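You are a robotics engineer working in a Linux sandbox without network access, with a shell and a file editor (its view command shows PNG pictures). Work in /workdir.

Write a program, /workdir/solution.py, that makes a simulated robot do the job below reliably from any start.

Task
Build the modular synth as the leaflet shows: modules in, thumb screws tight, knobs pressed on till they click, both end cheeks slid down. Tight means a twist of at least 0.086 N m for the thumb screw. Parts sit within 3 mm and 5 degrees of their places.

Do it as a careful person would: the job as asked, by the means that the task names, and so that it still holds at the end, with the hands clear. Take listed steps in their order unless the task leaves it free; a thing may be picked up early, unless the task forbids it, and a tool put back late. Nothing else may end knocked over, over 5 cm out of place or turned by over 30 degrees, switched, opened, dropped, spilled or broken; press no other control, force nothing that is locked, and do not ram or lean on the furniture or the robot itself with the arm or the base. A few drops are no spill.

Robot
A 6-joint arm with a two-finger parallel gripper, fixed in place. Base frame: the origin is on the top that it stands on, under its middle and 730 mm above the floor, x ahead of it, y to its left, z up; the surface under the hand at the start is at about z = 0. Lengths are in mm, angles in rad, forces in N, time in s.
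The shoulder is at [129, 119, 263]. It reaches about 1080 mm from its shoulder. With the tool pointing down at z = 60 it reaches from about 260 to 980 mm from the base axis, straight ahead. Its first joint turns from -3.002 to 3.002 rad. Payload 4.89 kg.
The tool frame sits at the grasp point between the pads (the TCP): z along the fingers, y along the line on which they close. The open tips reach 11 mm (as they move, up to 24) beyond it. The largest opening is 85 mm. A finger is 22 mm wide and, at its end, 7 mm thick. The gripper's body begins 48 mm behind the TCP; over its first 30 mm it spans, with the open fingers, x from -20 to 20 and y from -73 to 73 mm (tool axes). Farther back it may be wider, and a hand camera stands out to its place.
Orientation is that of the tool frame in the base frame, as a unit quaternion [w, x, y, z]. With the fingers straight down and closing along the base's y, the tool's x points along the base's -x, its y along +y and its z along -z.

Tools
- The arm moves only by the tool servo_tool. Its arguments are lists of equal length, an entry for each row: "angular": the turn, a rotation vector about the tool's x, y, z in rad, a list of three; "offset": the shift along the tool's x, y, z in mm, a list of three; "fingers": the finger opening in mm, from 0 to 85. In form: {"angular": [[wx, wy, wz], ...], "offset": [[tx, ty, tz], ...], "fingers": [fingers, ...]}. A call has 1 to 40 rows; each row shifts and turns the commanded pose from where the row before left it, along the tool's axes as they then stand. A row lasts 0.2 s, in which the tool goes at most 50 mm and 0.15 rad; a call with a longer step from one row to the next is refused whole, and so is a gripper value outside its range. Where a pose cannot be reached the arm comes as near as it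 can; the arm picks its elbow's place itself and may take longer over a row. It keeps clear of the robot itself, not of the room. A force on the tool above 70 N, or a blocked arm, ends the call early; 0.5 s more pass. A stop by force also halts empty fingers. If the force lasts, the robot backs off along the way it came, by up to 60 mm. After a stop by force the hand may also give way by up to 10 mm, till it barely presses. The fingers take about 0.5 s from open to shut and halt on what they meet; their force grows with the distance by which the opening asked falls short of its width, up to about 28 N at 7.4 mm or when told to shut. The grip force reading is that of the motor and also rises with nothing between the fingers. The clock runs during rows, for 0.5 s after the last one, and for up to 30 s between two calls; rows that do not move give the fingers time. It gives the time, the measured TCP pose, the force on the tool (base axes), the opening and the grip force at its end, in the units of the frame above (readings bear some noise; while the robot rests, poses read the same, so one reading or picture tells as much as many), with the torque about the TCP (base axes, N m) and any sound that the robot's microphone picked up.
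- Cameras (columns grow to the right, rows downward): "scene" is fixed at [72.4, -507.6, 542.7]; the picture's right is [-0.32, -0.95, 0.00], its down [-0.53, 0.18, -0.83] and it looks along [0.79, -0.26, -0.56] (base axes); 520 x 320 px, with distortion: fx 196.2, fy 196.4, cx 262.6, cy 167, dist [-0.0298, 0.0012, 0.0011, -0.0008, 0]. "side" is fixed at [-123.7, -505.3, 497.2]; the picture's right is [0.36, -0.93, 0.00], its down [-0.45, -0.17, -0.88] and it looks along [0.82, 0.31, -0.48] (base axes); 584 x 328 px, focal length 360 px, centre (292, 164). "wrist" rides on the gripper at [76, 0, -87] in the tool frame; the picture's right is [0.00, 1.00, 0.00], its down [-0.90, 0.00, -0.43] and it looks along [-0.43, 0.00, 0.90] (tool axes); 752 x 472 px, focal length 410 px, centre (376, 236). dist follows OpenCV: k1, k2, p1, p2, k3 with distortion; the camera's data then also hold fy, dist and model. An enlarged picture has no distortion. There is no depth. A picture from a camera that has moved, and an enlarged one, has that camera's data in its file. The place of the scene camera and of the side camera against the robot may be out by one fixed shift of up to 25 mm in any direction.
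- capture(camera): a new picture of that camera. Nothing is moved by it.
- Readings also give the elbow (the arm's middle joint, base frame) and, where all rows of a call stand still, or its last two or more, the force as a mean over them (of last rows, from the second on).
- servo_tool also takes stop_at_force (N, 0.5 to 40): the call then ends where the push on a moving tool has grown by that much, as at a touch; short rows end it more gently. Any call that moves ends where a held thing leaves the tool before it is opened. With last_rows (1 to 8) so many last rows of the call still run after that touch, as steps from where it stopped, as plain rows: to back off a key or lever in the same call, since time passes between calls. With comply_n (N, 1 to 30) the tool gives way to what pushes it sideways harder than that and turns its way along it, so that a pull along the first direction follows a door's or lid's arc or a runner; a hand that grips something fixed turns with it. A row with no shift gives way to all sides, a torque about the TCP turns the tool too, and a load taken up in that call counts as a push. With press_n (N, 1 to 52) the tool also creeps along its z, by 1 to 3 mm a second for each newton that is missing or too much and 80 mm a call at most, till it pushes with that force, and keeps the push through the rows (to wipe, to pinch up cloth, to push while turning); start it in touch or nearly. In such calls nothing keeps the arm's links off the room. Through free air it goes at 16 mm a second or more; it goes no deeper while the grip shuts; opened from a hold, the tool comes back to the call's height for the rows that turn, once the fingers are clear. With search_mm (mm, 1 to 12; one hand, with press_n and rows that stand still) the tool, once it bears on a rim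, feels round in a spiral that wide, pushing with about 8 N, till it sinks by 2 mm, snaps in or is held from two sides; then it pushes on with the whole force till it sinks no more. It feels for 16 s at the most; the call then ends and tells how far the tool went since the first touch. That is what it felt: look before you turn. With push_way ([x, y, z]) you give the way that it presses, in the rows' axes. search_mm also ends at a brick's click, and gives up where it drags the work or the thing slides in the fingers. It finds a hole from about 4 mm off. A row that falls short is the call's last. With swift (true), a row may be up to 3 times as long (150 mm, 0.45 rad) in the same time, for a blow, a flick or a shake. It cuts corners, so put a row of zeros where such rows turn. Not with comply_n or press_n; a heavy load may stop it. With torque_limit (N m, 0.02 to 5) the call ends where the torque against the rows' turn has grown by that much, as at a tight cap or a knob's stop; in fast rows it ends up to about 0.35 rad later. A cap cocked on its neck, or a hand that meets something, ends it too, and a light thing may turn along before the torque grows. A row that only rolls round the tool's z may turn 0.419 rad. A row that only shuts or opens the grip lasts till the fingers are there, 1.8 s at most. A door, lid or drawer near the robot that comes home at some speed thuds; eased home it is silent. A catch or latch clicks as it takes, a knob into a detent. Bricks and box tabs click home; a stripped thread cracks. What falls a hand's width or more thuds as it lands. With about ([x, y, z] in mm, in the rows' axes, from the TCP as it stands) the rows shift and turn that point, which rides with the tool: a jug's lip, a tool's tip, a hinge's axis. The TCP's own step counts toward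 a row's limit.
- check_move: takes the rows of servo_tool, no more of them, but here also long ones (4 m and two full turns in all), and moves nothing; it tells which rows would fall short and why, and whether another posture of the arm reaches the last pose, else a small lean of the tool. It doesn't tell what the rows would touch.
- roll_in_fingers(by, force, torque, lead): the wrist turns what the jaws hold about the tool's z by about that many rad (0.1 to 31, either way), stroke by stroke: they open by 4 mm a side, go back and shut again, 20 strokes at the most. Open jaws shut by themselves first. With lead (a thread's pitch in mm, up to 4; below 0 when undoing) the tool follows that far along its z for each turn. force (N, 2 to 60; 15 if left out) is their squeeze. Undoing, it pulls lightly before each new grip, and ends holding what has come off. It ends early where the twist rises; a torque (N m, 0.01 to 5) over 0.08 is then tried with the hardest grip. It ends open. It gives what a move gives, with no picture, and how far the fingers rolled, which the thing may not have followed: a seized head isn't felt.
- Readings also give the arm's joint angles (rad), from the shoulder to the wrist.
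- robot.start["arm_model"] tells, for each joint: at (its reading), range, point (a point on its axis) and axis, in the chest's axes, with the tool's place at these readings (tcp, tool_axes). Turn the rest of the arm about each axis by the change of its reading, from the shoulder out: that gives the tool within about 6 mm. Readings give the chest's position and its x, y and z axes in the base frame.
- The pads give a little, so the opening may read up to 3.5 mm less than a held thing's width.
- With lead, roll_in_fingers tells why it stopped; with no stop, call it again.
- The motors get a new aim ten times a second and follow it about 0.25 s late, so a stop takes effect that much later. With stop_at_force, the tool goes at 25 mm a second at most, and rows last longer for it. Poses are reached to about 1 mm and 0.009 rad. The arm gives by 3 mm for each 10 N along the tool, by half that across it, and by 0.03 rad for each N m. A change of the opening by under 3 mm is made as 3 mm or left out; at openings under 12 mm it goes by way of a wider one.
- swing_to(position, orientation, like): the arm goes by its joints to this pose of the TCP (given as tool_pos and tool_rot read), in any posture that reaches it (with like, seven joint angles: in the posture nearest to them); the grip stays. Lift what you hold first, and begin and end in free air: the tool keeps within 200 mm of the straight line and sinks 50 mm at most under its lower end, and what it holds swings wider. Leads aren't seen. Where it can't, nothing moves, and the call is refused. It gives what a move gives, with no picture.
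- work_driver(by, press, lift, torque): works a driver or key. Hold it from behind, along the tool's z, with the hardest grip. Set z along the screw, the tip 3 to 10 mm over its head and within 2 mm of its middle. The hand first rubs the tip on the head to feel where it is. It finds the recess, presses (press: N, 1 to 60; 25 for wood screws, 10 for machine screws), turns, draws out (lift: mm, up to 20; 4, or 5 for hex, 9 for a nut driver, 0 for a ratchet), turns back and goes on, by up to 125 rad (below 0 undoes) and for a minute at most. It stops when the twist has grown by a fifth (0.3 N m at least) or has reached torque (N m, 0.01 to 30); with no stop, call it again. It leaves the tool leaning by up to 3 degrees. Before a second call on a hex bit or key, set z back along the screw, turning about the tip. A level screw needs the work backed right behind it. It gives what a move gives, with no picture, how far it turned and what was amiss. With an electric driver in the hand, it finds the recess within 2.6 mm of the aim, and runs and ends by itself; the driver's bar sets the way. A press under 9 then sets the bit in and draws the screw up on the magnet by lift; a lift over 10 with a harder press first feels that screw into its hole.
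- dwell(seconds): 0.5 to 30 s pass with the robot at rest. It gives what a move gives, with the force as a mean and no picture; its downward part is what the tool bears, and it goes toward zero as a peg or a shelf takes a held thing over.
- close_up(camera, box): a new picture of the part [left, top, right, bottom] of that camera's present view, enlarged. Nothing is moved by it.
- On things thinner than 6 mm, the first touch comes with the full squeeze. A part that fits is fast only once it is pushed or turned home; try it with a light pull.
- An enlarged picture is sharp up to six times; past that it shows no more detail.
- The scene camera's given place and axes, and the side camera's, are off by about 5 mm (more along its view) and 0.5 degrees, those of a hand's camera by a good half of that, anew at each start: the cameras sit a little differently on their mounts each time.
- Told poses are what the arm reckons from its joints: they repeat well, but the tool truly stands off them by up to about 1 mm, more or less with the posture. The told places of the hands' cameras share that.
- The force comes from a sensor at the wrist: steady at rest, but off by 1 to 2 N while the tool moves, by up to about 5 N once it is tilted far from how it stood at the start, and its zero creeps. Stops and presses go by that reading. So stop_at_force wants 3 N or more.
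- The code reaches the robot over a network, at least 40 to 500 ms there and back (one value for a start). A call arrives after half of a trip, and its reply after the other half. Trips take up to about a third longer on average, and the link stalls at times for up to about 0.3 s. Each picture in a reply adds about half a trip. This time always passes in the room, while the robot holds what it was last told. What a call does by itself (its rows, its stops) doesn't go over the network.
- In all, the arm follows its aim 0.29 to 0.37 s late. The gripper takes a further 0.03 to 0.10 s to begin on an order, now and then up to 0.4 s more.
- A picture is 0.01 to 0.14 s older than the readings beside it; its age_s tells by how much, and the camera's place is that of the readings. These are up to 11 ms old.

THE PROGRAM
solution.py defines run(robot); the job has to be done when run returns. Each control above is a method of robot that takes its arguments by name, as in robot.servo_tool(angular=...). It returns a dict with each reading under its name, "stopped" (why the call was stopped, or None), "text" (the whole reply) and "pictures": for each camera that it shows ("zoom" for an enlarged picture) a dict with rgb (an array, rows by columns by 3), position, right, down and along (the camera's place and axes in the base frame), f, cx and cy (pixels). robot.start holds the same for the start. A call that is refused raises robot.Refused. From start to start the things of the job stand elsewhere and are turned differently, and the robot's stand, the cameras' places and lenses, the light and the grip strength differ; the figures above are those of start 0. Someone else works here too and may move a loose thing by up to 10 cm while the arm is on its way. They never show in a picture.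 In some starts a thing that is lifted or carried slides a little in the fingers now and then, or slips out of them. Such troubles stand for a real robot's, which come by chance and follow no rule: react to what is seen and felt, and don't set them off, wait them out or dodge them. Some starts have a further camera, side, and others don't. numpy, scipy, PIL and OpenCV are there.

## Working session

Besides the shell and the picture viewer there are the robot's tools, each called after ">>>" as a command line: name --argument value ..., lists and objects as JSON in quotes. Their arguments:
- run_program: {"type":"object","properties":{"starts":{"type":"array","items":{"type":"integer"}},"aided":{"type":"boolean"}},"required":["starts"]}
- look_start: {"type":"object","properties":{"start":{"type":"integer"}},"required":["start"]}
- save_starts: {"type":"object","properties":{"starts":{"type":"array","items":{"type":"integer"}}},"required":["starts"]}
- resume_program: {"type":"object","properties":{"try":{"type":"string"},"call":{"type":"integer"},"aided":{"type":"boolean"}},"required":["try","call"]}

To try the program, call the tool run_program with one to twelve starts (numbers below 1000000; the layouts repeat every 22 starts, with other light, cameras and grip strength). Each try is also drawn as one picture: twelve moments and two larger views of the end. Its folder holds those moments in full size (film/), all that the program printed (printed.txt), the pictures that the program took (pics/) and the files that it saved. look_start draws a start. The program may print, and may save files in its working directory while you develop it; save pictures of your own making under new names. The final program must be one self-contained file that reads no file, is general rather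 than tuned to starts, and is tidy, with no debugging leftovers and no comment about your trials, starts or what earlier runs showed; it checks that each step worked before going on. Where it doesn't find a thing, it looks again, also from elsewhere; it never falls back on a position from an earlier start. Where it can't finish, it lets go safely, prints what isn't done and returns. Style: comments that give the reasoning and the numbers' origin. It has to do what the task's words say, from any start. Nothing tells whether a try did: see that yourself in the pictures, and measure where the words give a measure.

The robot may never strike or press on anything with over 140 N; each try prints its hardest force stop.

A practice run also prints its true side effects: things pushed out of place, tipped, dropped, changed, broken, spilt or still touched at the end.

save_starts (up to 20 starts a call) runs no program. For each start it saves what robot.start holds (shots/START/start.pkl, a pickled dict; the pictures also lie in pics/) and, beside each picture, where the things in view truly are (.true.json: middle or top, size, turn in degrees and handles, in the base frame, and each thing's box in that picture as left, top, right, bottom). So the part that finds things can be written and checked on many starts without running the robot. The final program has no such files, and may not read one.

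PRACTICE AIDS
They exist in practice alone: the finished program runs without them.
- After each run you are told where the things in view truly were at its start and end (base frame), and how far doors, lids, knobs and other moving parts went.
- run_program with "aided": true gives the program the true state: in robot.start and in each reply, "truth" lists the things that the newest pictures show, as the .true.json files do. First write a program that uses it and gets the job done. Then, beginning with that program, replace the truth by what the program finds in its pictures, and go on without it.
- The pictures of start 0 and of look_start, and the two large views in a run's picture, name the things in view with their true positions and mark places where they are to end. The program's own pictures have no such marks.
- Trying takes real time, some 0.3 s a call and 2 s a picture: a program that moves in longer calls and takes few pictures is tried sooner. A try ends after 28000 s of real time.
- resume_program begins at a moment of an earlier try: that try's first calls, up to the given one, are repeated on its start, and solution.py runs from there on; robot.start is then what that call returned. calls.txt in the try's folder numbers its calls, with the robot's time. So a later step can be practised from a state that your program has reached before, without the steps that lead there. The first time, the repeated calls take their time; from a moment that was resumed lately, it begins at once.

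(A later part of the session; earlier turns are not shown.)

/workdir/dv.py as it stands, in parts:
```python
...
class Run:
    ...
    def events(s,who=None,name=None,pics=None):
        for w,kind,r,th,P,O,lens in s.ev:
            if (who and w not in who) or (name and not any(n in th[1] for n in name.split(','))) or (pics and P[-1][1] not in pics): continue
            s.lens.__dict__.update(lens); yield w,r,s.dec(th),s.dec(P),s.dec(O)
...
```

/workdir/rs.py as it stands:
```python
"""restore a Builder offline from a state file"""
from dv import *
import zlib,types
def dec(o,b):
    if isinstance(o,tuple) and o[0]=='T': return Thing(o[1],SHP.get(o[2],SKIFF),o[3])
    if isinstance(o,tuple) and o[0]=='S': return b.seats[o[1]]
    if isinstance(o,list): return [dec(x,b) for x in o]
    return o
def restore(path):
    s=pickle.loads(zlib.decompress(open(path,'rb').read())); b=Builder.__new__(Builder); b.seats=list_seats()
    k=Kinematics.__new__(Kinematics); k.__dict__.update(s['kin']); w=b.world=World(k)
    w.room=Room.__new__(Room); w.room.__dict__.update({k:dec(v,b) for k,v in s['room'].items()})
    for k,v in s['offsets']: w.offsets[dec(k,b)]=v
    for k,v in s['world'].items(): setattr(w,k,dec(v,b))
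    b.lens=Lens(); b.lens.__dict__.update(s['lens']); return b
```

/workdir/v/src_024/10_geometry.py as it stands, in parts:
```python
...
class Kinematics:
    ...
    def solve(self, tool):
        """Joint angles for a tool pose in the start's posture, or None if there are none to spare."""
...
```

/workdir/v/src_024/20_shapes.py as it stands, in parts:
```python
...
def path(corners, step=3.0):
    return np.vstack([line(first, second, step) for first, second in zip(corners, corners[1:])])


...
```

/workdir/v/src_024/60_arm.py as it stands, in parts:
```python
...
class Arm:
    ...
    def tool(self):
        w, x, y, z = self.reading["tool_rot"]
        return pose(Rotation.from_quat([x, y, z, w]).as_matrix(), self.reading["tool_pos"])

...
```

```bash
cd /workdir && grep -h '!!!' runs/02[2-4]*/log.txt | grep -v 'no screw was found' | cut -c18-140 | sed 's/^ *//' | sort | uniq -c | sort -rn; echo; grep -n '!!!\|ODD\|^.\{18\}build\|take <' runs/024_start38/log.txt | cut -c1-200 | head -70
```

```text
     20 !!! Blocked there is no free way for the arm
     14 !!! Lost the screw left the fingers
     13 !!! Lost the hand met something on its way to the screw
      8 !!! Trouble the rear blue knob does not go in
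      7 !!! Lost no amplifier was found that the hand can get at
      6 !!! Lost no cheek was found that the hand can get at
      3 !!! Lost the envelope left the fingers
      2 !!! Trouble the thumb screw of the oscillator does not go in
      2 !!! Trouble the thumb screw of the envelope does not go in
      2 !!! Trouble the screw's tip met something 4 mm above the panel
      2 !!! Trouble the screw's tip does not find the panel
      2 !!! Trouble giving up on the thumb screw of the envelope
      2 !!! Trouble giving up on the thumb screw of the amplifier
      2 !!! Lost the screw is no longer where it was
      2 !!! Lost the oscillator left the fingers
      2 !!! Lost the fingers closed to 0 mm on the filter, not to 12
      2 !!! Lost the fingers closed to 0 mm on the envelope, not to 12
      2 !!! Lost the filter left the fingers
      2 !!! Lost the cheek left the fingers
      1 !!! Trouble the screw does not sit in the fingers as it should
      1 !!! Trouble giving up on the rear blue knob
      1 !!! Trouble giving up on the amplifier module
      1 !!! Lost the yellow knob left the fingers
      1 !!! Lost the thumb screw of the envelope is not in its place
      1 !!! Lost the fingers closed to 14 mm on the screw, not to 24
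      1 !!! Lost the fingers closed to 0 mm on the screw, not to 24
      1 !!! Lost the fingers closed to 0 mm on the red knob, not to 19
      1 !!! Lost the fingers closed to 0 mm on the oscillator, not to 22
      1 !!! Lost the fingers closed to 0 mm on the oscillator, not to 12
      1 !!! Lost the fingers closed to 0 mm on the amplifier, not to 12
      1 !!! Lost the blue knob left the fingers
      1 !!! Lost the amplifier left the fingers
      1 !!! Lost no yellow knob was found that the hand can get at
      1 !!! Lost no oscillator was found that the hand can get at

1:   0 p0        0  build oscillator module
28:  33 p16      78    take <oscillator [ 412.  -260.1   23.8] yaw -161.5> grasp(tilt 0 w12 o28 askew False)
66:  49 p21     113  build filter module
72:  51 p22     117    take <filter [ 953.  -297.    23.8] yaw -103.3> grasp(tilt 6 w12 o28 askew False)
110:  67 p27     152  build envelope module
116:  69 p28     155    take <envelope [ 304.7 -187.4   23.7] yaw -168.7> grasp(tilt 54 w12 o22 askew False)
154:  85 p33     192  build amplifier module
160:  87 p34     195    take <amplifier [ 783.4 -131.6   23.8] yaw 157.3> grasp(tilt 0 w12 o28 askew False)
198: 103 p39     240  build thumb screw of the oscillator
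214: 105 p40     244     take <screw [ 803.7 -351.8    7.9] yaw 148.6 z[-0.85, 0.52, 0.0]> grasp(tilt 12 w16 o32 askew False)
240: 116 p42     273     take <screw [442.9 -54.    7.9] yaw -144.4 z[-0.81, -0.58, 0.0]> grasp(tilt 54 w16 o32 askew False)
266: 127 p44     302     take <screw [442.6 -54.2   7.9] yaw -143.9 z[-0.81, -0.59, 0.0]> grasp(tilt 54 w16 o32 askew False)
291: 138 p46     331    take <screw [444.1 -55.4   7.9] yaw -141.2 z[-0.78, -0.63, 0.0]> grasp(tilt 35 w16 o32 askew False)
347: 163 p52     533  build thumb screw of the filter
363: 165 p53     537     take <screw [ 411.7 -444.5    7.9] yaw -133.5 z[-0.69, -0.73, 0.0]> grasp(tilt 35 w16 o32 askew False)
389: 176 p55     568     take <screw [443.9 -55.1   7.9] yaw -143.1 z[-0.8, -0.6, 0.0]> grasp(tilt 54 w16 o32 askew False)
415: 187 p57     596     take <screw [444.2 -56.3   7.9] yaw -143.9 z[-0.81, -0.59, 0.0]> grasp(tilt 54 w16 o32 askew False)
441: 198 p59     625     take <screw [445.5 -56.3   7.9] yaw -144.7 z[-0.82, -0.58, 0.0]> grasp(tilt 54 w16 o32 askew False)
466: 209 p61     653    take <screw [444.9 -56.    7.9] yaw -143.1 z[-0.8, -0.6, 0.0]> grasp(tilt 35 w16 o32 askew False)
522: 234 p67     858  build thumb screw of the envelope
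538: 236 p68     862     take <screw [ 953.2 -367.5    7.9] yaw -67.4 z[0.38, -0.92, 0.0]> grasp(tilt 54 w16 o32 askew False)
564: 247 p70     898     take <screw [445.5 -58.    7.9] yaw -144.5 z[-0.81, -0.58, 0.0]> grasp(tilt 54 w16 o32 askew False)
590: 258 p72     927     take <screw [443.3 -56.4   7.9] yaw -144.1 z[-0.81, -0.59, 0.0]> grasp(tilt 54 w16 o32 askew False)
616: 269 p74     955     take <screw [444.7 -56.    7.9] yaw -144.5 z[-0.81, -0.58, 0.0]> grasp(tilt 54 w16 o32 askew False)
642: 280 p76     984     take <screw [445.  -55.8   7.9] yaw -144.3 z[-0.81, -0.58, 0.0]> grasp(tilt 54 w16 o32 askew False)
668: 291 p78    1012     take <screw [444.5 -57.3   7.9] yaw -144.2 z[-0.81, -0.58, 0.0]> grasp(tilt 54 w16 o32 askew False)
680: 300 p79    1037    !!! Lost no screw was found that the hand can get at
712: 323 p90    1088     take <screw [445.8 -57.4   7.9] yaw -144.3 z[-0.81, -0.58, 0.0]> grasp(tilt 54 w16 o32 askew False)
738: 334 p92    1117     take <screw [445.2 -56.5   7.9] yaw -144.2 z[-0.81, -0.59, 0.0]> grasp(tilt 54 w16 o32 askew False)
764: 345 p94    1146     take <screw [444.4 -55.7   7.9] yaw -144.5 z[-0.81, -0.58, 0.0]> grasp(tilt 54 w16 o32 askew False)
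790: 356 p96    1174     take <screw [444.2 -56.5   7.9] yaw -144.7 z[-0.82, -0.58, 0.0]> grasp(tilt 54 w16 o32 askew False)
816: 367 p98    1202     take <screw [444.4 -56.8   7.9] yaw -144.1 z[-0.81, -0.59, 0.0]> grasp(tilt 54 w16 o32 askew False)
842: 378 p100   1231     take <screw [445.  -58.4   7.9] yaw -144.8 z[-0.82, -0.58, 0.0]> grasp(tilt 54 w16 o32 askew False)
854: 387 p101   1256    !!! Lost no screw was found that the hand can get at
885: 408 p111   1305     take <screw [443.8 -55.3   7.9] yaw -144.2 z[-0.81, -0.58, 0.0]> grasp(tilt 54 w16 o32 askew False)
911: 419 p113   1334     take <screw [444.4 -57.3   7.9] yaw -143.3 z[-0.8, -0.6, 0.0]> grasp(tilt 54 w16 o32 askew False)
937: 430 p115   1362     take <screw [443.4 -56.4   7.9] yaw -143.4 z[-0.8, -0.6, 0.0]> grasp(tilt 54 w16 o32 askew False)
963: 441 p117   1391     take <screw [444.6 -57.3   7.9] yaw -144.5 z[-0.81, -0.58, 0.0]> grasp(tilt 54 w16 o32 askew False)
989: 452 p119   1420     take <screw [443.9 -56.3   7.9] yaw -143.4 z[-0.8, -0.6, 0.0]> grasp(tilt 54 w16 o32 askew False)
1014: 463 p121   1448    take <screw [444.5 -57.3   7.9] yaw -143.0 z[-0.8, -0.6, 0.0]> grasp(tilt 35 w16 o32 askew False)
1032: 472 p123   1474     !!! Trouble the screw's tip does not find the panel
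1037: 475 p124   1481    ODD thumb screw [282.0, -95.0, 356.0] -43.0 45
1039: 477 p125   1484    ODD thumb screw [462.0, -96.0, 356.0] -43.0 45
1041: 479 p126   1486    ODD thumb screw [642.0, -97.0, 356.0] -43.0 45
1043: 481 p127   1489    ODD thumb screw [856.0, -59.0, 308.0] -52.0 62
1045: 483 p128   1492    ODD thumb screw [848.0, -247.0, 290.0] -123.0 56
1047: 485 p129   1496    ODD thumb screw [814.0, -359.0, 308.0] -52.0 62
1049: 487 p130   1498    ODD thumb screw [631.0, -367.0, 356.0] -42.0 45
1051: 489 p131   1500    ODD thumb screw [451.0, -367.0, 356.0] -42.0 45
1053: 491 p132   1503    ODD thumb screw [272.0, -367.0, 356.0] -42.0 45
1055: 493 p133   1507    ODD thumb screw [381.0, -176.0, 362.0] -148.0 51
1081: 499 p134   1537     take <screw [440.7 -58.9   7.9] yaw -143.2 z[-0.8, -0.6, 0.0]> grasp(tilt 54 w16 o32 askew False)
1107: 510 p136   1565     take <screw [444.5 -56.9   7.9] yaw -144.3 z[-0.81, -0.58, 0.0]> grasp(tilt 54 w16 o32 askew False)
1133: 521 p138   1594     take <screw [445.3 -56.4   7.9] yaw -143.4 z[-0.8, -0.6, 0.0]> grasp(tilt 54 w16 o32 askew False)
1159: 532 p140   1623     take <screw [444.3 -55.8   7.9] yaw -143.1 z[-0.8, -0.6, 0.0]> grasp(tilt 54 w16 o32 askew False)
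1185: 543 p142   1652     take <screw [444.7 -56.4   7.9] yaw -143.3 z[-0.8, -0.6, 0.0]> grasp(tilt 54 w16 o32 askew False)
1211: 554 p144   1680     take <screw [444.2 -56.    7.9] yaw -143.9 z[-0.81, -0.59, 0.0]> grasp(tilt 54 w16 o32 askew False)
1223: 563 p145   1706    !!! Lost no screw was found that the hand can get at
1255: 586 p156   1756     take <screw [445.1 -56.4   7.9] yaw -143.3 z[-0.8, -0.6, 0.0]> grasp(tilt 54 w16 o32 askew False)
1281: 597 p158   1785     take <screw [444.  -56.3   7.9] yaw -143.6 z[-0.8, -0.59, 0.0]> grasp(tilt 54 w16 o32 askew False)
1307: 608 p160   1814     take <screw [444.3 -56.7   7.9] yaw -143.5 z[-0.8, -0.6, 0.0]> grasp(tilt 54 w16 o32 askew False)
1333: 619 p162   1842     take <screw [444.7 -56.6   7.9] yaw -143.6 z[-0.8, -0.59, 0.0]> grasp(tilt 54 w16 o32 askew False)
1358: 630 p164   1871    take <screw [445.  -56.1   7.9] yaw -143.0 z[-0.8, -0.6, 0.0]> grasp(tilt 35 w16 o32 askew False)
1414: 655 p170   2083  build thumb screw of the amplifier
1430: 657 p171   2086     take <screw [ 348.7 -406.6    7.9] yaw 49.1 z[0.65, 0.76, 0.0]> grasp(tilt 35 w24 o34 askew False)
1455: 668 p173   2120    take <screw [443.7 -56.8   7.9] yaw -141.7 z[-0.78, -0.62, 0.0]> grasp(tilt 35 w16 o32 askew False)
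1511: 693 p179   2323  build rear red knob
1523: 695 p180   2327    take <red knob [ 296.6 -397.7    8.5] yaw 0.0> grasp(tilt 12 w19 o35 askew False)
1577: 717 p186   2375  build front red knob
1589: 719 p187   2379    take <red knob [ 620.8 -367.8    8.5] yaw 0.0> grasp(tilt 0 w19 o35 askew False)
```

```bash
cd /workdir && sed -n 1014,1034p runs/024_start38/log.txt | cut -c1-240; echo; n=$(grep -n 'does not go in' runs/024_start41/log.txt | cut -d: -f1); sed -n $((n-125)),$((n))p runs/024_start41/log.txt | grep -v 'fit_held\|measure_held\|support' | cut -c1-200 | head -90; cat st1.py
```

```text
 463 p121   1448    take <screw [444.5 -57.3   7.9] yaw -143.0 z[-0.8, -0.6, 0.0]> grasp(tilt 35 w16 o32 askew False)
 464 p121   1453     ~servo n13 f -> [431.5, -67.2, 111.4] w31.6 F[-0.2, 2.1, -0.9] 
 465 p122   1453     merit 0.61 in take
 466 p122   1458     ~servo n19 f4.0 -> [432.9, -65.8, 26.8] w31.6 F[0.9, 2.5, -0.8] 
 467 p122   1460     ~servo n3 f -> [432.9, -65.8, 26.8] w15.6 F[0.9, 2.4, -0.9] 
 468 p122   1462     ~servo n9 f -> [432.0, -66.7, 110.4] w15.6 F[0.5, 2.1, -1.9] 
 468 p122   1462   insert thumb screw of the envelope
 469 p122   1468    ~servo n21 f -> [694.0, -248.0, 123.2] w15.6 F[2.1, 0.8, 0.2] 
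 469 p122   1468    measure_skiff thumb screw of the envelope
 470 p123   1468     measure_held .
 470 p123   1468      fit_held 0.88 moved 2.2 4.3deg
 470 p123   1468      held [-13.8   0.3  33.2] [0.86, -0.001, -0.51] <screw [ 678.8 -234.7  104.7] yaw 139.4 z[-0.05, 0.05, 1.0]> TRUE [680.0, -236.0, 109.0] yaw -88.0 tilt 1
 470 p123   1468     refit thumb screw of the envelope .
 470 p123   1468      support 0.66 in refit
 470 p123   1468      skiff <skiff [ 626.7 -199.2   26.6] yaw -100.3> seat <screw [ 680.  -235.7   56.5] yaw -100.7>
 470 p123   1468    thread thumb screw of the envelope (0, 0)
 471 p123   1471     ~servo n5 f8.0 -> [693.1, -253.7, 97.0] w15.6 F[1.6, 1.4, 0.5]  out of reach, approached as far as the arm can: row 4 (row 4: joint 3 at its end (1 is at the shoulder); short by 9.0 mm and 0.017 rad)
 472 p123   1474     ~servo n15 f4.0 -> [691.2, -255.1, 78.8] w15.6 F[3.1, 0.1, 3.4] 
 472 p123   1474     !!! Trouble the screw's tip does not find the panel
 472 p123   1474   withdraw
 473 p123   1477    ~servo n15 f12.0 -> [690.2, -254.4, 103.0] w15.6 F[2.4, 0.8, 0.2]  out of reach, approached as far as the arm can: row 6 (row 6: joint 3 at its end (1 is at the shoulder); short by 6.0 mm and 0.0 rad)

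 118 p43     265      held [-14.5  -0.3  31.5] [0.859, -0.001, -0.512] <screw [ 648.7 -361.1  103.8] yaw -177.0 z[-0.08, -0.0, 1.0]> TRUE [649.0, -361.0, 107.0] yaw -1.0 tilt 2
 118 p43     265     refit thumb screw of the oscillator .
 118 p43     265      skiff <skiff [ 568.5 -306.9   26.1] yaw -176.9> seat <screw [ 648.3 -361.4   55.9] yaw -177.0>
 118 p43     265    thread thumb screw of the oscillator (0, 0)
 119 p43     268     ~servo n5 f8.0 -> [661.2, -360.5, 87.5] w16.0 F[-0.9, -0.7, 1.1] 
 120 p43     270     ~servo n9 f4.0 -> [661.3, -360.5, 79.5] w16.0 F[-0.6, -0.2, 2.2] stopped in row 8: the force on the tool changed by as much as was aske
 120 p43     270     measure_hole thumb screw of the oscillator
 121 p44     270       held [-14.5   0.1  31.8] [0.861, -0.001, -0.508] <screw [ 641.4 -361.5   62.7] yaw -177.0> TRUE [642.0, -362.0, 66.0] yaw -2.0 tilt 4
 121 p44     270      hole [-1.3 -0.1 -3.3]
 122 p44     272     ~servo n4 f -> [665.8, -359.9, 82.2] w16.0 F[-1.1, -0.1, 1.1] 
 123 p44     274     ~servo n7 f6.0 -> [665.7, -359.7, 79.3] w16.0 F[-0.5, -0.4, 1.3] stopped in row 6: the force on the tool changed by as much as was aske
 124 p44     276     ~servo n3 f -> [665.8, -359.3, 84.2] w16.0 F[-0.6, -0.7, 1.0] 
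 124 p44     276     -> False height 11.4
 124 p44     276    thread thumb screw of the oscillator (0, 0)
 125 p44     277     ~servo n2 f8.0 -> [663.0, -361.7, 87.7] w16.0 F[-0.3, -0.1, 0.8] 
 126 p44     279     ~servo n10 f4.0 -> [662.1, -361.9, 79.1] w16.0 F[-0.7, -0.6, 1.4] stopped in row 9: the force on the tool changed by as much as was aske
 126 p44     279     measure_hole thumb screw of the oscillator
 127 p45     279       held [-14.6  -0.2  31.6] [0.863, -0.002, -0.506] <screw [ 642.2 -363.2   62.5] yaw -177.0> TRUE [643.0, -363.0, 66.0] yaw -2.0 tilt 4
 127 p45     279      hole [-1.4 -0.1 -3.5]
 128 p45     281     ~servo n4 f -> [665.4, -359.6, 82.2] w16.0 F[-1.1, -0.5, 1.0] 
 129 p45     283     ~servo n7 f6.0 -> [665.1, -359.3, 79.3] w16.0 F[-1.1, 0.4, 2.2] stopped in row 6: the force on the tool changed by as much as was aske
 130 p45     285     ~servo n3 f -> [665.4, -359.5, 83.3] w16.0 F[-0.7, -0.1, 0.5] 
 130 p45     285     -> False height 10.6
 130 p45     285    thread thumb screw of the oscillator (1, 0)
 131 p45     286     ~servo n2 f8.0 -> [662.4, -360.9, 87.3] w16.0 F[-0.8, -0.4, 0.5] 
 132 p45     288     ~servo n9 f4.0 -> [662.2, -360.7, 78.9] w16.0 F[-0.3, -0.3, 2.3] stopped in row 8: the force on the tool changed by as much as was aske
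 132 p45     288     measure_hole thumb screw of the oscillator
 133 p46     288       held [-14.2  -0.1  31.4] [0.862, -0.002, -0.506] <screw [ 642.2 -361.9   62.8] yaw -176.9> TRUE [643.0, -362.0, 66.0] yaw -2.0 tilt 4
 133 p46     288      hole [-1.3 -0.1 -3.2]
 134 p46     290     ~servo n3 f -> [665.6, -360.5, 82.4] w16.0 F[-0.9, -0.4, 0.5] 
 135 p46     292     ~servo n7 f6.0 -> [665.8, -360.2, 79.2] w16.0 F[-0.6, 0.1, 1.9] stopped in row 6: the force on the tool changed by as much as was aske
 136 p46     293     ~servo n3 f -> [665.9, -360.4, 84.1] w16.0 F[-0.5, -0.2, 0.8] 
 136 p46     293     -> False height 11.8
 136 p46     293    thread thumb screw of the oscillator (-1, 0)
 137 p46     294     ~servo n2 f8.0 -> [661.7, -361.2, 86.7] w16.0 F[-0.3, -0.5, 1.0] 
 138 p46     296     ~servo n9 f4.0 -> [661.7, -361.1, 79.2] w16.0 F[-0.7, -0.4, 2.2] stopped in row 8: the force on the tool changed by as much as was aske
 138 p46     296     measure_hole thumb screw of the oscillator
 139 p47     296       held [-14.4   0.2  31.4] [0.863, -0.001, -0.505] <screw [ 641.8 -362.    62.8] yaw -176.9> TRUE [642.0, -363.0, 66.0] yaw -2.0 tilt 4
 139 p47     296      hole [-1.3 -0.1 -3.2]
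 140 p47     298     ~servo n4 f -> [665.8, -359.8, 82.3] w16.0 F[-1.0, -0.3, 0.9] 
 141 p47     301     ~servo n7 f6.0 -> [666.6, -359.9, 76.5] w16.0 F[0.1, -1.2, 5.3] 
 142 p47     302     ~servo n3 f -> [666.6, -359.0, 82.8] w16.0 F[-0.8, -0.5, 0.8] 
 142 p47     302     -> False height 10.3
 142 p47     302    thread thumb screw of the oscillator (0, 1)
 143 p47     303     ~servo n2 f8.0 -> [661.7, -360.5, 86.8] w16.0 F[-0.7, -0.2, 1.0] 
 144 p47     305     ~servo n9 f4.0 -> [661.3, -360.6, 79.2] w16.0 F[-0.9, -0.2, 2.4] stopped in row 8: the force on the tool changed by as much as was aske
 144 p47     305     measure_hole thumb screw of the oscillator
 145 p48     305       held [-13.7  -0.2  30.4] [0.865, -0.002, -0.502] <screw [ 642.  -361.9   63.9] yaw -176.9> TRUE [642.0, -362.0, 66.0] yaw -2.0 tilt 3
 145 p48     305      hole [-1.4  0.3 -2. ]
 146 p48     307     ~servo n4 f -> [664.5, -360.5, 82.2] w16.0 F[-0.7, -0.4, 1.0] 
 147 p48     309     ~servo n7 f6.0 -> [664.3, -360.3, 78.9] w16.0 F[-0.6, 0.2, 2.5] stopped in row 6: the force on the tool changed by as much as was aske
 148 p48     311     ~servo n3 f -> [664.1, -360.2, 84.0] w16.0 F[-0.9, -0.1, 1.2] 
 148 p48     311     -> False height 12.9
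 148 p48     311    thread thumb screw of the oscillator (0, -1)
 149 p48     312     ~servo n2 f8.0 -> [660.6, -360.4, 86.0] w16.0 F[-0.3, -0.4, 0.7] 
 150 p48     314     ~servo n9 f4.0 -> [660.5, -360.5, 79.2] w16.0 F[-0.4, -0.2, 2.0] stopped in row 7: the force on the tool changed by as much as was aske
 150 p48     314     measure_hole thumb screw of the oscillator
 151 p49     314       held [-13.8  -0.   30.6] [0.865, -0.002, -0.501] <screw [ 641.  -361.7   63.8] yaw -176.8> TRUE [641.0, -362.0, 66.0] yaw -2.0 tilt 4
 151 p49     314      hole [-1.9  0.2 -2.2]
 152 p49     316     ~servo n4 f -> [664.7, -358.6, 81.7] w16.0 F[-0.8, -0.2, 1.0] 
 153 p49     318     ~servo n7 f6.0 -> [664.5, -358.5, 78.9] w16.0 F[-0.5, 0.1, 2.5] stopped in row 6: the force on the tool changed by as much as was aske
 154 p49     319     ~servo n3 f -> [664.5, -358.5, 83.9] w16.0 F[-0.8, -0.5, 0.7] 
 154 p49     319     -> False height 12.6
 154 p49     319    thread thumb screw of the oscillator (1.3, 1.3)
 155 p49     320     ~servo n2 f8.0 -> [662.0, -360.6, 86.2] w16.0 F[-0.4, -0.2, 1.1] 
 156 p49     323     ~servo n10 f4.0 -> [662.3, -360.6, 79.1] w16.0 F[-0.9, -0.7, 2.1] stopped in row 9: the force on the tool changed by as much as was aske
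 156 p49     323     measure_hole thumb screw of the oscillator
 157 p50     323       held [-13.6  -0.   30.6] [0.866, -0.002, -0.5] <screw [ 642.6 -361.8   63.9] yaw -176.9> TRUE [643.0, -362.0, 66.0] yaw -2.0 tilt 4
 157 p50     323      hole [-1.8  0.3 -2.1]
 158 p50     325     ~servo n3 f -> [664.0, -361.1, 82.3] w16.0 F[-0.6, -0.3, 0.7] 
 159 p50     326     ~servo n7 f6.0 -> [663.5, -361.1, 79.1] w16.0 F[-0.7, 0.0, 2.0] stopped in row 4: the force on the tool changed by as much as was aske
 160 p50     328     ~servo n3 f -> [663.6, -361.3, 84.2] w16.0 F[-0.5, -0.3, 0.8] 
 160 p50     328     -> False height 13.0
 160 p50     328    thread thumb screw of the oscillator (-1.3, -1.3)
 161 p50     329     ~servo n2 f8.0 -> [662.3, -360.5, 85.8] w16.0 F[-1.0, -0.1, 1.0] 
 162 p50     331     ~servo n9 f4.0 -> [662.1, -360.8, 78.9] w16.0 F[-1.0, 0.0, 2.3] stopped in row 8: the force on the tool changed by as much as was aske
 162 p50     331     measure_hole thumb screw of the oscillator
 163 p51     331       held [-14.3   0.1  30.6] [0.868, -0.002, -0.497] <screw [ 642.6 -361.9   63.3] yaw -176.9> TRUE [643.0, -362.0, 66.0] yaw -2.0 tilt 4
 163 p51     331      hole [-1.1 -0.1 -2.7]
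 164 p51     333     ~servo n4 f -> [664.0, -359.4, 81.7] w16.0 F[-1.2, -0.4, 0.8]  out of reach, approached as far as the arm can: row 3 (row 3: joint 3 at its end (1 is at the shoulder); short by 4.
 165 p51     335     ~servo n8 f6.0 -> [664.7, -359.1, 79.1] w16.0 F[-0.7, 0.1, 2.2] stopped in row 6: the force on the tool changed by as much as was aske
 166 p51     336     ~servo n3 f -> [664.4, -359.1, 84.3] w16.0 F[-0.8, 0.0, 0.9] 
 166 p51     336     -> False height 12.5
 166 p51     336    thread thumb screw of the oscillator (1.3, -1.3)
 167 p51     337     ~servo n2 f8.0 -> [661.5, -361.0, 86.5] w16.0 F[-0.8, -0.1, 1.3] 
 168 p51     340     ~servo n9 f4.0 -> [661.4, -360.9, 78.8] w16.0 F[-0.7, 0.5, 2.3] stopped in row 8: the force on the tool changed by as much as was aske
 168 p51     340     measure_hole thumb screw of the oscillator
 169 p52     340       held [-14.3  -0.1  30.8] [0.869, -0.002, -0.495] <screw [ 641.8 -362.1   63.1] yaw -176.8> TRUE [642.0, -362.0, 66.0] yaw -2.0 tilt 4
 169 p52     340      hole [-1.2 -0.1 -2.9]
 170 p52     342     ~servo n4 f -> [664.1, -358.2, 81.5] w16.0 F[-1.0, -0.7, 1.4] 
import re,sys,numpy as np
rows=[]
for run in sys.argv[1:]:
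    cur=None
    for l in open(f'runs/{run}/log.txt'):
        if re.search(r' insert thumb',l): cur=dict(run=run,call=l.split()[0],holes=[],res=[],tilt=None,dz=[]); rows.append(cur)
        elif re.search(r' (finish|withdraw)',l): cur=None
        elif cur:
            m=re.search(r'held \[.*?\] \[(.*?)\] <screw \[(.*?)\].*TRUE \[(.*?)\]',l)
            if m:
                z=eval(m[1]); cur['tilt']=np.degrees(np.arctan2(-z[0],-z[2])); cur['dz'].append(np.round(np.array(m[2].split(),float)-np.array(eval(m[3])),1))
            m=re.search(r' hole \[(.*?)\]',l)
            if m: cur['holes'].append(np.array(m[1].split(),float))
            m=re.search(r'-> (True|False) height (\S+)',l)
            if m: cur['res'].append(m[1][0]+m[2])
for r in sorted(rows,key=lambda r:r['tilt'] or 0): print(r['run'][4:],r['call'],f"{r['tilt'] or 0:.0f}",len(r['res']),' '.join(r['res'][-3:]),'hole',r['holes'][:2],'err',r['dz'][:2])
```

```bash
cd /workdir && cat t7.py t20.py t13.py
```

```text
# planner test on stored worlds
from dv import *
SH=lambda n: MODULE if n in MODULES else CHEEK if n=='cheek' else SCREW if n=='screw' else KNOB
def world_of(s):
    d=pickle.load(open(f'data/world{s}.pkl','rb')); st=pickle.load(open(f'shots/{s}/start.pkl','rb'))
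    W=World(Kinematics(st)); R=Room.__new__(Room); R.far,R.side,R.bare,R.heights=d['far'],d['side'],d['bare'],d['heights']; R.leaflet=Thing('leaflet',LEAFLET,d['leaflet'])
    R.heights=cv2.resize(R.heights,level(0,2).shape[1::-1],interpolation=cv2.INTER_NEAREST); R.heights[143:]=0; R.heights[98:,12:]=np.minimum(R.heights[98:,12:],42)
    W.room=R; W.skiff=Thing('skiff',SKIFF,d['skiff']); W.strip=Thing('strip',STRIP,d['strip']); W.loose=[Thing(n,SH(n),f) for n,f in d['parts']]
    R.bare=R.bare.copy()
    for t in W.loose+[W.skiff,W.strip]:
        m=~R.bare&(np.linalg.norm(level(0)[...,:2]-t.middle[:2],axis=2)<t.shape.radius+20); R.bare[m]=t.gap(level(t.middle[2])[m])<15
    return W
if __name__=='__main__':
  for s in map(int,sys.argv[1:]):
    W=world_of(s); out=[]; T0=time.time(); seats=list_seats(); home=shift((550,-180,330))@downward(0)
    def desc(g):
        t=f'{np.degrees(np.arccos(min(1,-g.tool[2,2]))):.0f}'+'a'*g.askew+'e'*(g.width==24)
        try: W.route(home,W.kinematics.solve(home),g.hover,g.opening,None); W.route(g.lifted,W.kinematics.solve(g.lifted),home,g.width,g.held)
        except Trouble as e: t+='NOROUTE'
        return t
    def nearer(p):
        st=next(x for x in seats if x.name==p.name and x not in W.filled); plan=W.relay(p,W.place_of(st))
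        if plan:
            W.loose.remove(p); t=desc(plan[0]); W.loose.insert(0,p); p.frame=plan[1].frame; return t+'>'
    for seat in seats:
        t0=time.time(); part=next((p for p in W.loose if p.name==seat.name),None)
        if part is None: out.append(seat.name[:3]+':none'); W.filled.append(seat); continue
        place=W.place_of(seat); tag=''
        if not any(list(W.views(part,a)) for a in (250,330,420)): tag+='NOVIEW'
        for k in range(4):
            g=W.direct_grasp(part,place)
            if g: W.loose.remove(part); tag+=desc(g); break
            t=nearer(part)
            if not t:
                for o in W.blockers(part,place):
                    t=nearer(o)
                    if t: t=f'[{o.name} {t}]'; break
            if not t: tag+=f'FAIL{np.round(part.middle[:2])}'; W.loose.remove(part); break
            tag+=t
        W.filled.append(seat); out.append(f'{seat.name[:3]}:{tag}'+(f'({time.time()-t0:.0f}s)' if time.time()-t0>4 else ''))
    print(s,' '.join(out),round(time.time()-T0),flush=True)
# planner test on first states of runs
import t7
from rs import *
src=open('t7.py').read()
def world_of(run):
    W=restore(sorted(glob.glob(f'runs/{run}/state_*'))[1]).world; W.filled=[]; W.offsets.clear(); return W
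exec(src[src.index("if __name__"):].replace('map(int,sys.argv[1:])','sys.argv[1:]'))
# odd rests: offline planner test
from t7 import *
rng=np.random.default_rng(int(sys.argv[1]))
for s in map(int,sys.argv[1:]):
    W=world_of(s); out=[]; seats=list_seats(); home=HUB
    for seat in seats:
        part=next((p for p in W.loose if p.name==seat.name),None)
        if part is None: W.filled.append(seat); continue
        if rng.random()<(.6 if seat.shape is not KNOB else .35):
            st=rng.integers(1,len(RESTS[part.shape])); rest=RESTS[part.shape][st][rng.integers(len(RESTS[part.shape][st]))]
            for k in range(30):
                cand=part.at(flat(*part.bulk[:2]+rng.normal(0,8+2*k,2),rng.uniform(0,6.3))@rest)
                if all(o.gap(cand.points).min()>1 for o in W.things(but=part)) and cand.points[:,0].max()<W.room.far and cand.points[:,1].min()>W.room.side: break
            part.frame=cand.frame; tag=f'{seat.name[:3]}{np.degrees(np.arccos(np.clip(part.frame[2,2],-1,1))):.0f}:'; t0=time.time(); place=W.place_of(seat)
            for k in range(6):
                if W.direct_grasp(part,place): tag+='ok'; break
                p=part; plan=W.relay(p,place)
                if not plan:
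                    for o in W.blockers(part,place):
                        plan=W.relay(o,W.place_of(next(x for x in seats if x.name==o.name and x not in W.filled)))
                        if plan: p=o; tag+='B'; break
                if not plan: tag+=f'FAIL{np.round(part.middle[:2])}'; break
                g=plan[0]; 
                try:
                    W.route(home,W.kinematics.solve(home),g.hover,g.opening,None)
                    with W.without(p):
                        t=W.ways_to(plan[1],g.held,g.width,W.things())[0]; W.route(g.lifted,W.kinematics.solve(g.lifted),shift(30*Z)@t,g.width,g.held)
                except Trouble: tag+='NOROUTE'
                drop=(t@g.held.frame)[2,3]-plan[1].frame[2,3]
                p.frame=plan[1].frame; tag+=f"{np.degrees(np.arccos(min(1,-g.tool[2,2]))):.0f}{'a'*g.askew}/{np.degrees(np.arccos(min(1,-t[2,2]))):.0f}d{drop:.0f}>s{p.stage} "
            print(s,tag+f'({time.time()-t0:.0f}s)',flush=True)
        W.loose.remove(part); W.filled.append(seat)
```

```bash
cd /workdir && cat > t21.py <<'E'
from rs import *
for run,st,k in (('024_start38','state_0234_build.pkl',6),('024_start41',None,4)):
    st=st or sorted(os.path.basename(f) for f in glob.glob(f'runs/{run}/state_*'))[4]
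    b=restore(f'runs/{run}/{st}'); W=b.world; print(run,st,W.kinematics.ranges.T, W.kinematics.upper,W.kinematics.fore,W.kinematics.link,W.kinematics.tool)
    R=Run(run)
    for w,r,th,P,O in R.events(who=['held'],pics=[123,44,45,46] ):
        print(P[0].index,P[0].tool[:3,3],P[0].tool[:3,2],W.kinematics.solve(P[0].tool))
E
./py t21.py; grep -h 'out of reach' runs/02[2-4]*/log.txt | sed 's/.*out of reach, approached as far as the arm can://' | cut -c1-110 | head -40; grep -c 'out of reach' runs/02[2-4]*/log.txt | grep -v ':0'; ./py st1.py $(cd runs; ls -d 023* 024*) | awk '$4>1' | cut -c1-200
```

```text
024_start38 state_0234_build.pkl [[-2.97 -1.66  0.03 -1.15 -2.97 -3.05]
 [ 2.97  1.95  2.86  4.76  2.97  3.05]] 424.99388824401245 391.91796036241783 100.06440599409895 241.99895491733463
123 [ 694.  -248.   123.2] [-0.62  0.53 -0.57] [-0.6   1.32  0.31  0.67  1.49  0.06]
024_start41 state_0109_build.pkl [[-2.97 -1.66  0.03 -1.15 -2.97 -3.05]
 [ 2.97  1.95  2.86  4.76  2.97  3.05]] 425.00597158355316 392.0217205897615 99.99423039972352 242.07019365663265
44 [ 661.3 -360.5   79.5] [-0.86 -0.05 -0.51] [-0.56  1.44  0.21  0.71  2.09 -0.34]
45 [ 662.1 -361.9   79.1] [-0.86 -0.04 -0.5 ] None
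46 [ 662.2 -360.7   78.9] [-0.87 -0.05 -0.5 ] None
 row 4 (row 4: joint 3 at its end (1 is at the shoulder); short by 9.0 mm and 0.017 rad)
 row 6 (row 6: joint 3 at its end (1 is at the shoulder); short by 6.0 mm and 0.0 rad)
 row 3 (row 3: joint 3 at its end (1 is at the shoulder); short by 4.0 mm and 0.0 rad)
 row 3 (row 3: joint 3 at its end (1 is at the shoulder); short by 5.0 mm and 0.0 rad)
 row 14 (row 14: joint 3 at its end (1 is at the shoulder); short by 6.0 mm and 0.0 rad)
runs/024_start38/log.txt:2
runs/024_start41/log.txt:3
start41 116 -60 10 F12.5 F12.7 F9.2 hole [array([-1.3, -0.1, -3.3]), array([-1.4, -0.1, -3.5])] err [array([-0.3, -0.1, -3.2]), array([-0.6,  0.5, -3.3])]
start36 121 -59 2 F14.2 T5.2 hole [array([-0.5, -0.1, -0.8]), array([-0.3, -0.1, -0.3])] err [array([ 0.2,  0.6, -0.9]), array([ 0.2,  0.4, -1. ])]
start6 357 14 3 F13.5 F14.3 T3.2 hole [array([ 2.2,  0.7, -1.3]), array([-0.1, -1.1, -1. ])] err [array([ 1. ,  2.4, -1.3]), array([ 0.5,  1.1, -1.1])]
start4 110 35 2 F14.9 T3.7 hole [array([-0.2,  0. , -0.5]), array([-0.1,  0.4, -0.4])] err [array([-0.3, -1.3, -0.6]), array([-0.8, -0.4, -0.7])]
start37 359 36 3 F14.5 F14.6 T4.6 hole [array([-0.2, -0.2, -0.2]), array([ 0.2, -0.3, -0.3])] err [array([-0.3,  0.8,  0.2]), array([-1.4,  1.6,  0.1])]
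start7 148 36 2 F14.5 T4.8 hole [array([ 0.2,  0.6, -0.3]), array([ 0.3,  0.6, -0.4])] err [array([-1. ,  0.1, -0.2]), array([-1. ,  1.3,  0.1])]
start9 237 36 3 F12.1 F12.2 T5.1 hole [array([ 4.5, -2.2, -2.3]), array([ 3.9, -1.1, -2. ])] err [array([ 5.3, -1.6, -1.4]), array([ 5.9, -2. , -2. ])]
start2 119 36 2 F13.8 T3.7 hole [array([ 0. ,  0.8, -0.5]), array([ 0. ,  0.7, -0.4])] err [array([-0.1,  0.1, -0.3]), array([ 0.8,  0.4, -0.1])]
start7 225 36 6 F14.1 F14.2 T3.3 hole [array([-0.5,  1.1, -0.8]), array([-0.2,  1.2, -0.7])] err [array([-0.4,  1. , -0.4]), array([-0.5,  2. , -0.3])]
start5 314 37 2 F14.2 T3.6 hole [array([-0. , -0. , -0.6]), array([-0.5, -0.1, -0.4])] err [array([-0.5, -0.6, -0.7]), array([-0.4, -0.3, -0.4])]
start41 265 37 2 F15.6 T4.6 hole [array([ 0.6,  0.3, -0.2]), array([0.5, 0. , 0.1])] err [array([-0.4,  1.2,  0.2]), array([-0.1,  0.4, -0.2])]
start8 375 38 2 F15.9 T4.0 hole [array([-0.4, -0.9,  0.2]), array([-0., -1.,  0.])] err [array([-0.9,  0.2, -0.1]), array([-1.3, -0.7,  0. ])]
start36 236 38 3 F15.6 F15.3 T5.9 hole [array([ 0.3, -0.3,  0.2]), array([ 0.5, -0.4,  0.2])] err [array([ 0.3, -1.1, -0.2]), array([0.2, 0.4, 0. ])]
start35 224 42 2 F14.8 T3.9 hole [array([-0.1, -0.4, -0. ]), array([ 0.4, -0.8, -0.2])] err [array([-1.8,  1. , -0.6]), array([-1.4,  0.5,  0.1])]
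start2 394 45 2 F14.9 T3.7 hole [array([ 0.1,  0.6, -0.5]), array([ 0.2,  0.5, -0.3])] err [array([ 0.3,  0.4, -0.4]), array([-0.2,  0.5, -0.2])]
start28 266 45 2 F14.6 T4.4 hole [array([-0.6, -1. ,  0.1]), array([-0.2, -0.8, -0. ])] err [array([-0.5,  0.8,  0.2]), array([-0.2,  0.8,  0.3])]
start7 181 45 2 F10.8 T3.8 hole [array([ 0. , -1.5, -0.5]), array([-0.1, -1.2, -0.4])] err [array([ 0.6, -0.4,  0.1]), array([-0.3, -0.3,  0. ])]
start36 192 46 2 F14.5 T5.3 hole [array([ 0.2, -0.4, -0.1]), array([ 0.1, -0.3, -0. ])] err [array([ 0.6, -0.8, -0.7]), array([ 0.2, -0.3, -0.3])]
start27 177 46 5 F14.9 F14.2 T3.8 hole [array([ 0.5, -0.3, -0.1]), array([ 0.4, -0.5, -0.3])] err [array([ 0.4, -0.4, -0.7]), array([-0.7,  0. , -0.1])]
start11 137 56 7 F14.6 F15.5 T4.9 hole [array([ 1.8,  0.5, -0.1]), array([2.5, 0.4, 0.1])] err [array([2. , 0.2, 0. ]), array([0.7, 0.1, 0.2])]
start3 179 56 2 F15.3 T5.4 hole [array([-1.6,  0.2,  0.5]), array([ 0.8, -0.2,  0.2])] err [array([ 7.6, -1.9,  0.2]), array([ 7.5, -2.2,  0.5])]
start8 150 56 10 F15.0 F14.6 F14.8 hole [array([ 0.1, -1.8,  0.1]), array([-0.1, -2.5, -0.3])] err [array([-0.3, -1.3, -0.6]), array([-0.4, -1.2, -0.2])]
start3 110 56 8 F15.1 F14.7 T5.6 hole [array([-2.2,  0.9,  0.7]), array([-2.1,  1.1,  0.7])] err [array([ 8.5, -1.9,  0.4]), array([ 9.1, -2. ,  0.8])]
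start2 274 57 10 F14.3 F14.3 F14.4 hole [array([ 1.9, -0.4, -0.1]), array([ 2.2, -0.4, -0.2])] err [array([ 0.5, -0.2,  0.1]), array([ 0.3, -0.6,  0.2])]
start2 180 57 10 F14.3 F13.9 F14.6 hole [array([ 1.3, -0.5, -0.4]), array([ 2.3, -0.6, -0.2])] err [array([0.2, 0.1, 0.2]), array([ 0.6,  0.1, -0.1])]
start4 143 57 6 F14.6 F13.9 T4.3 hole [array([ 0. , -2.1, -0.5]), array([-0.3, -2.8, -0.6])] err [array([ 0.1, -1.5, -0.5]), array([-0.1, -1.1, -0.6])]
```

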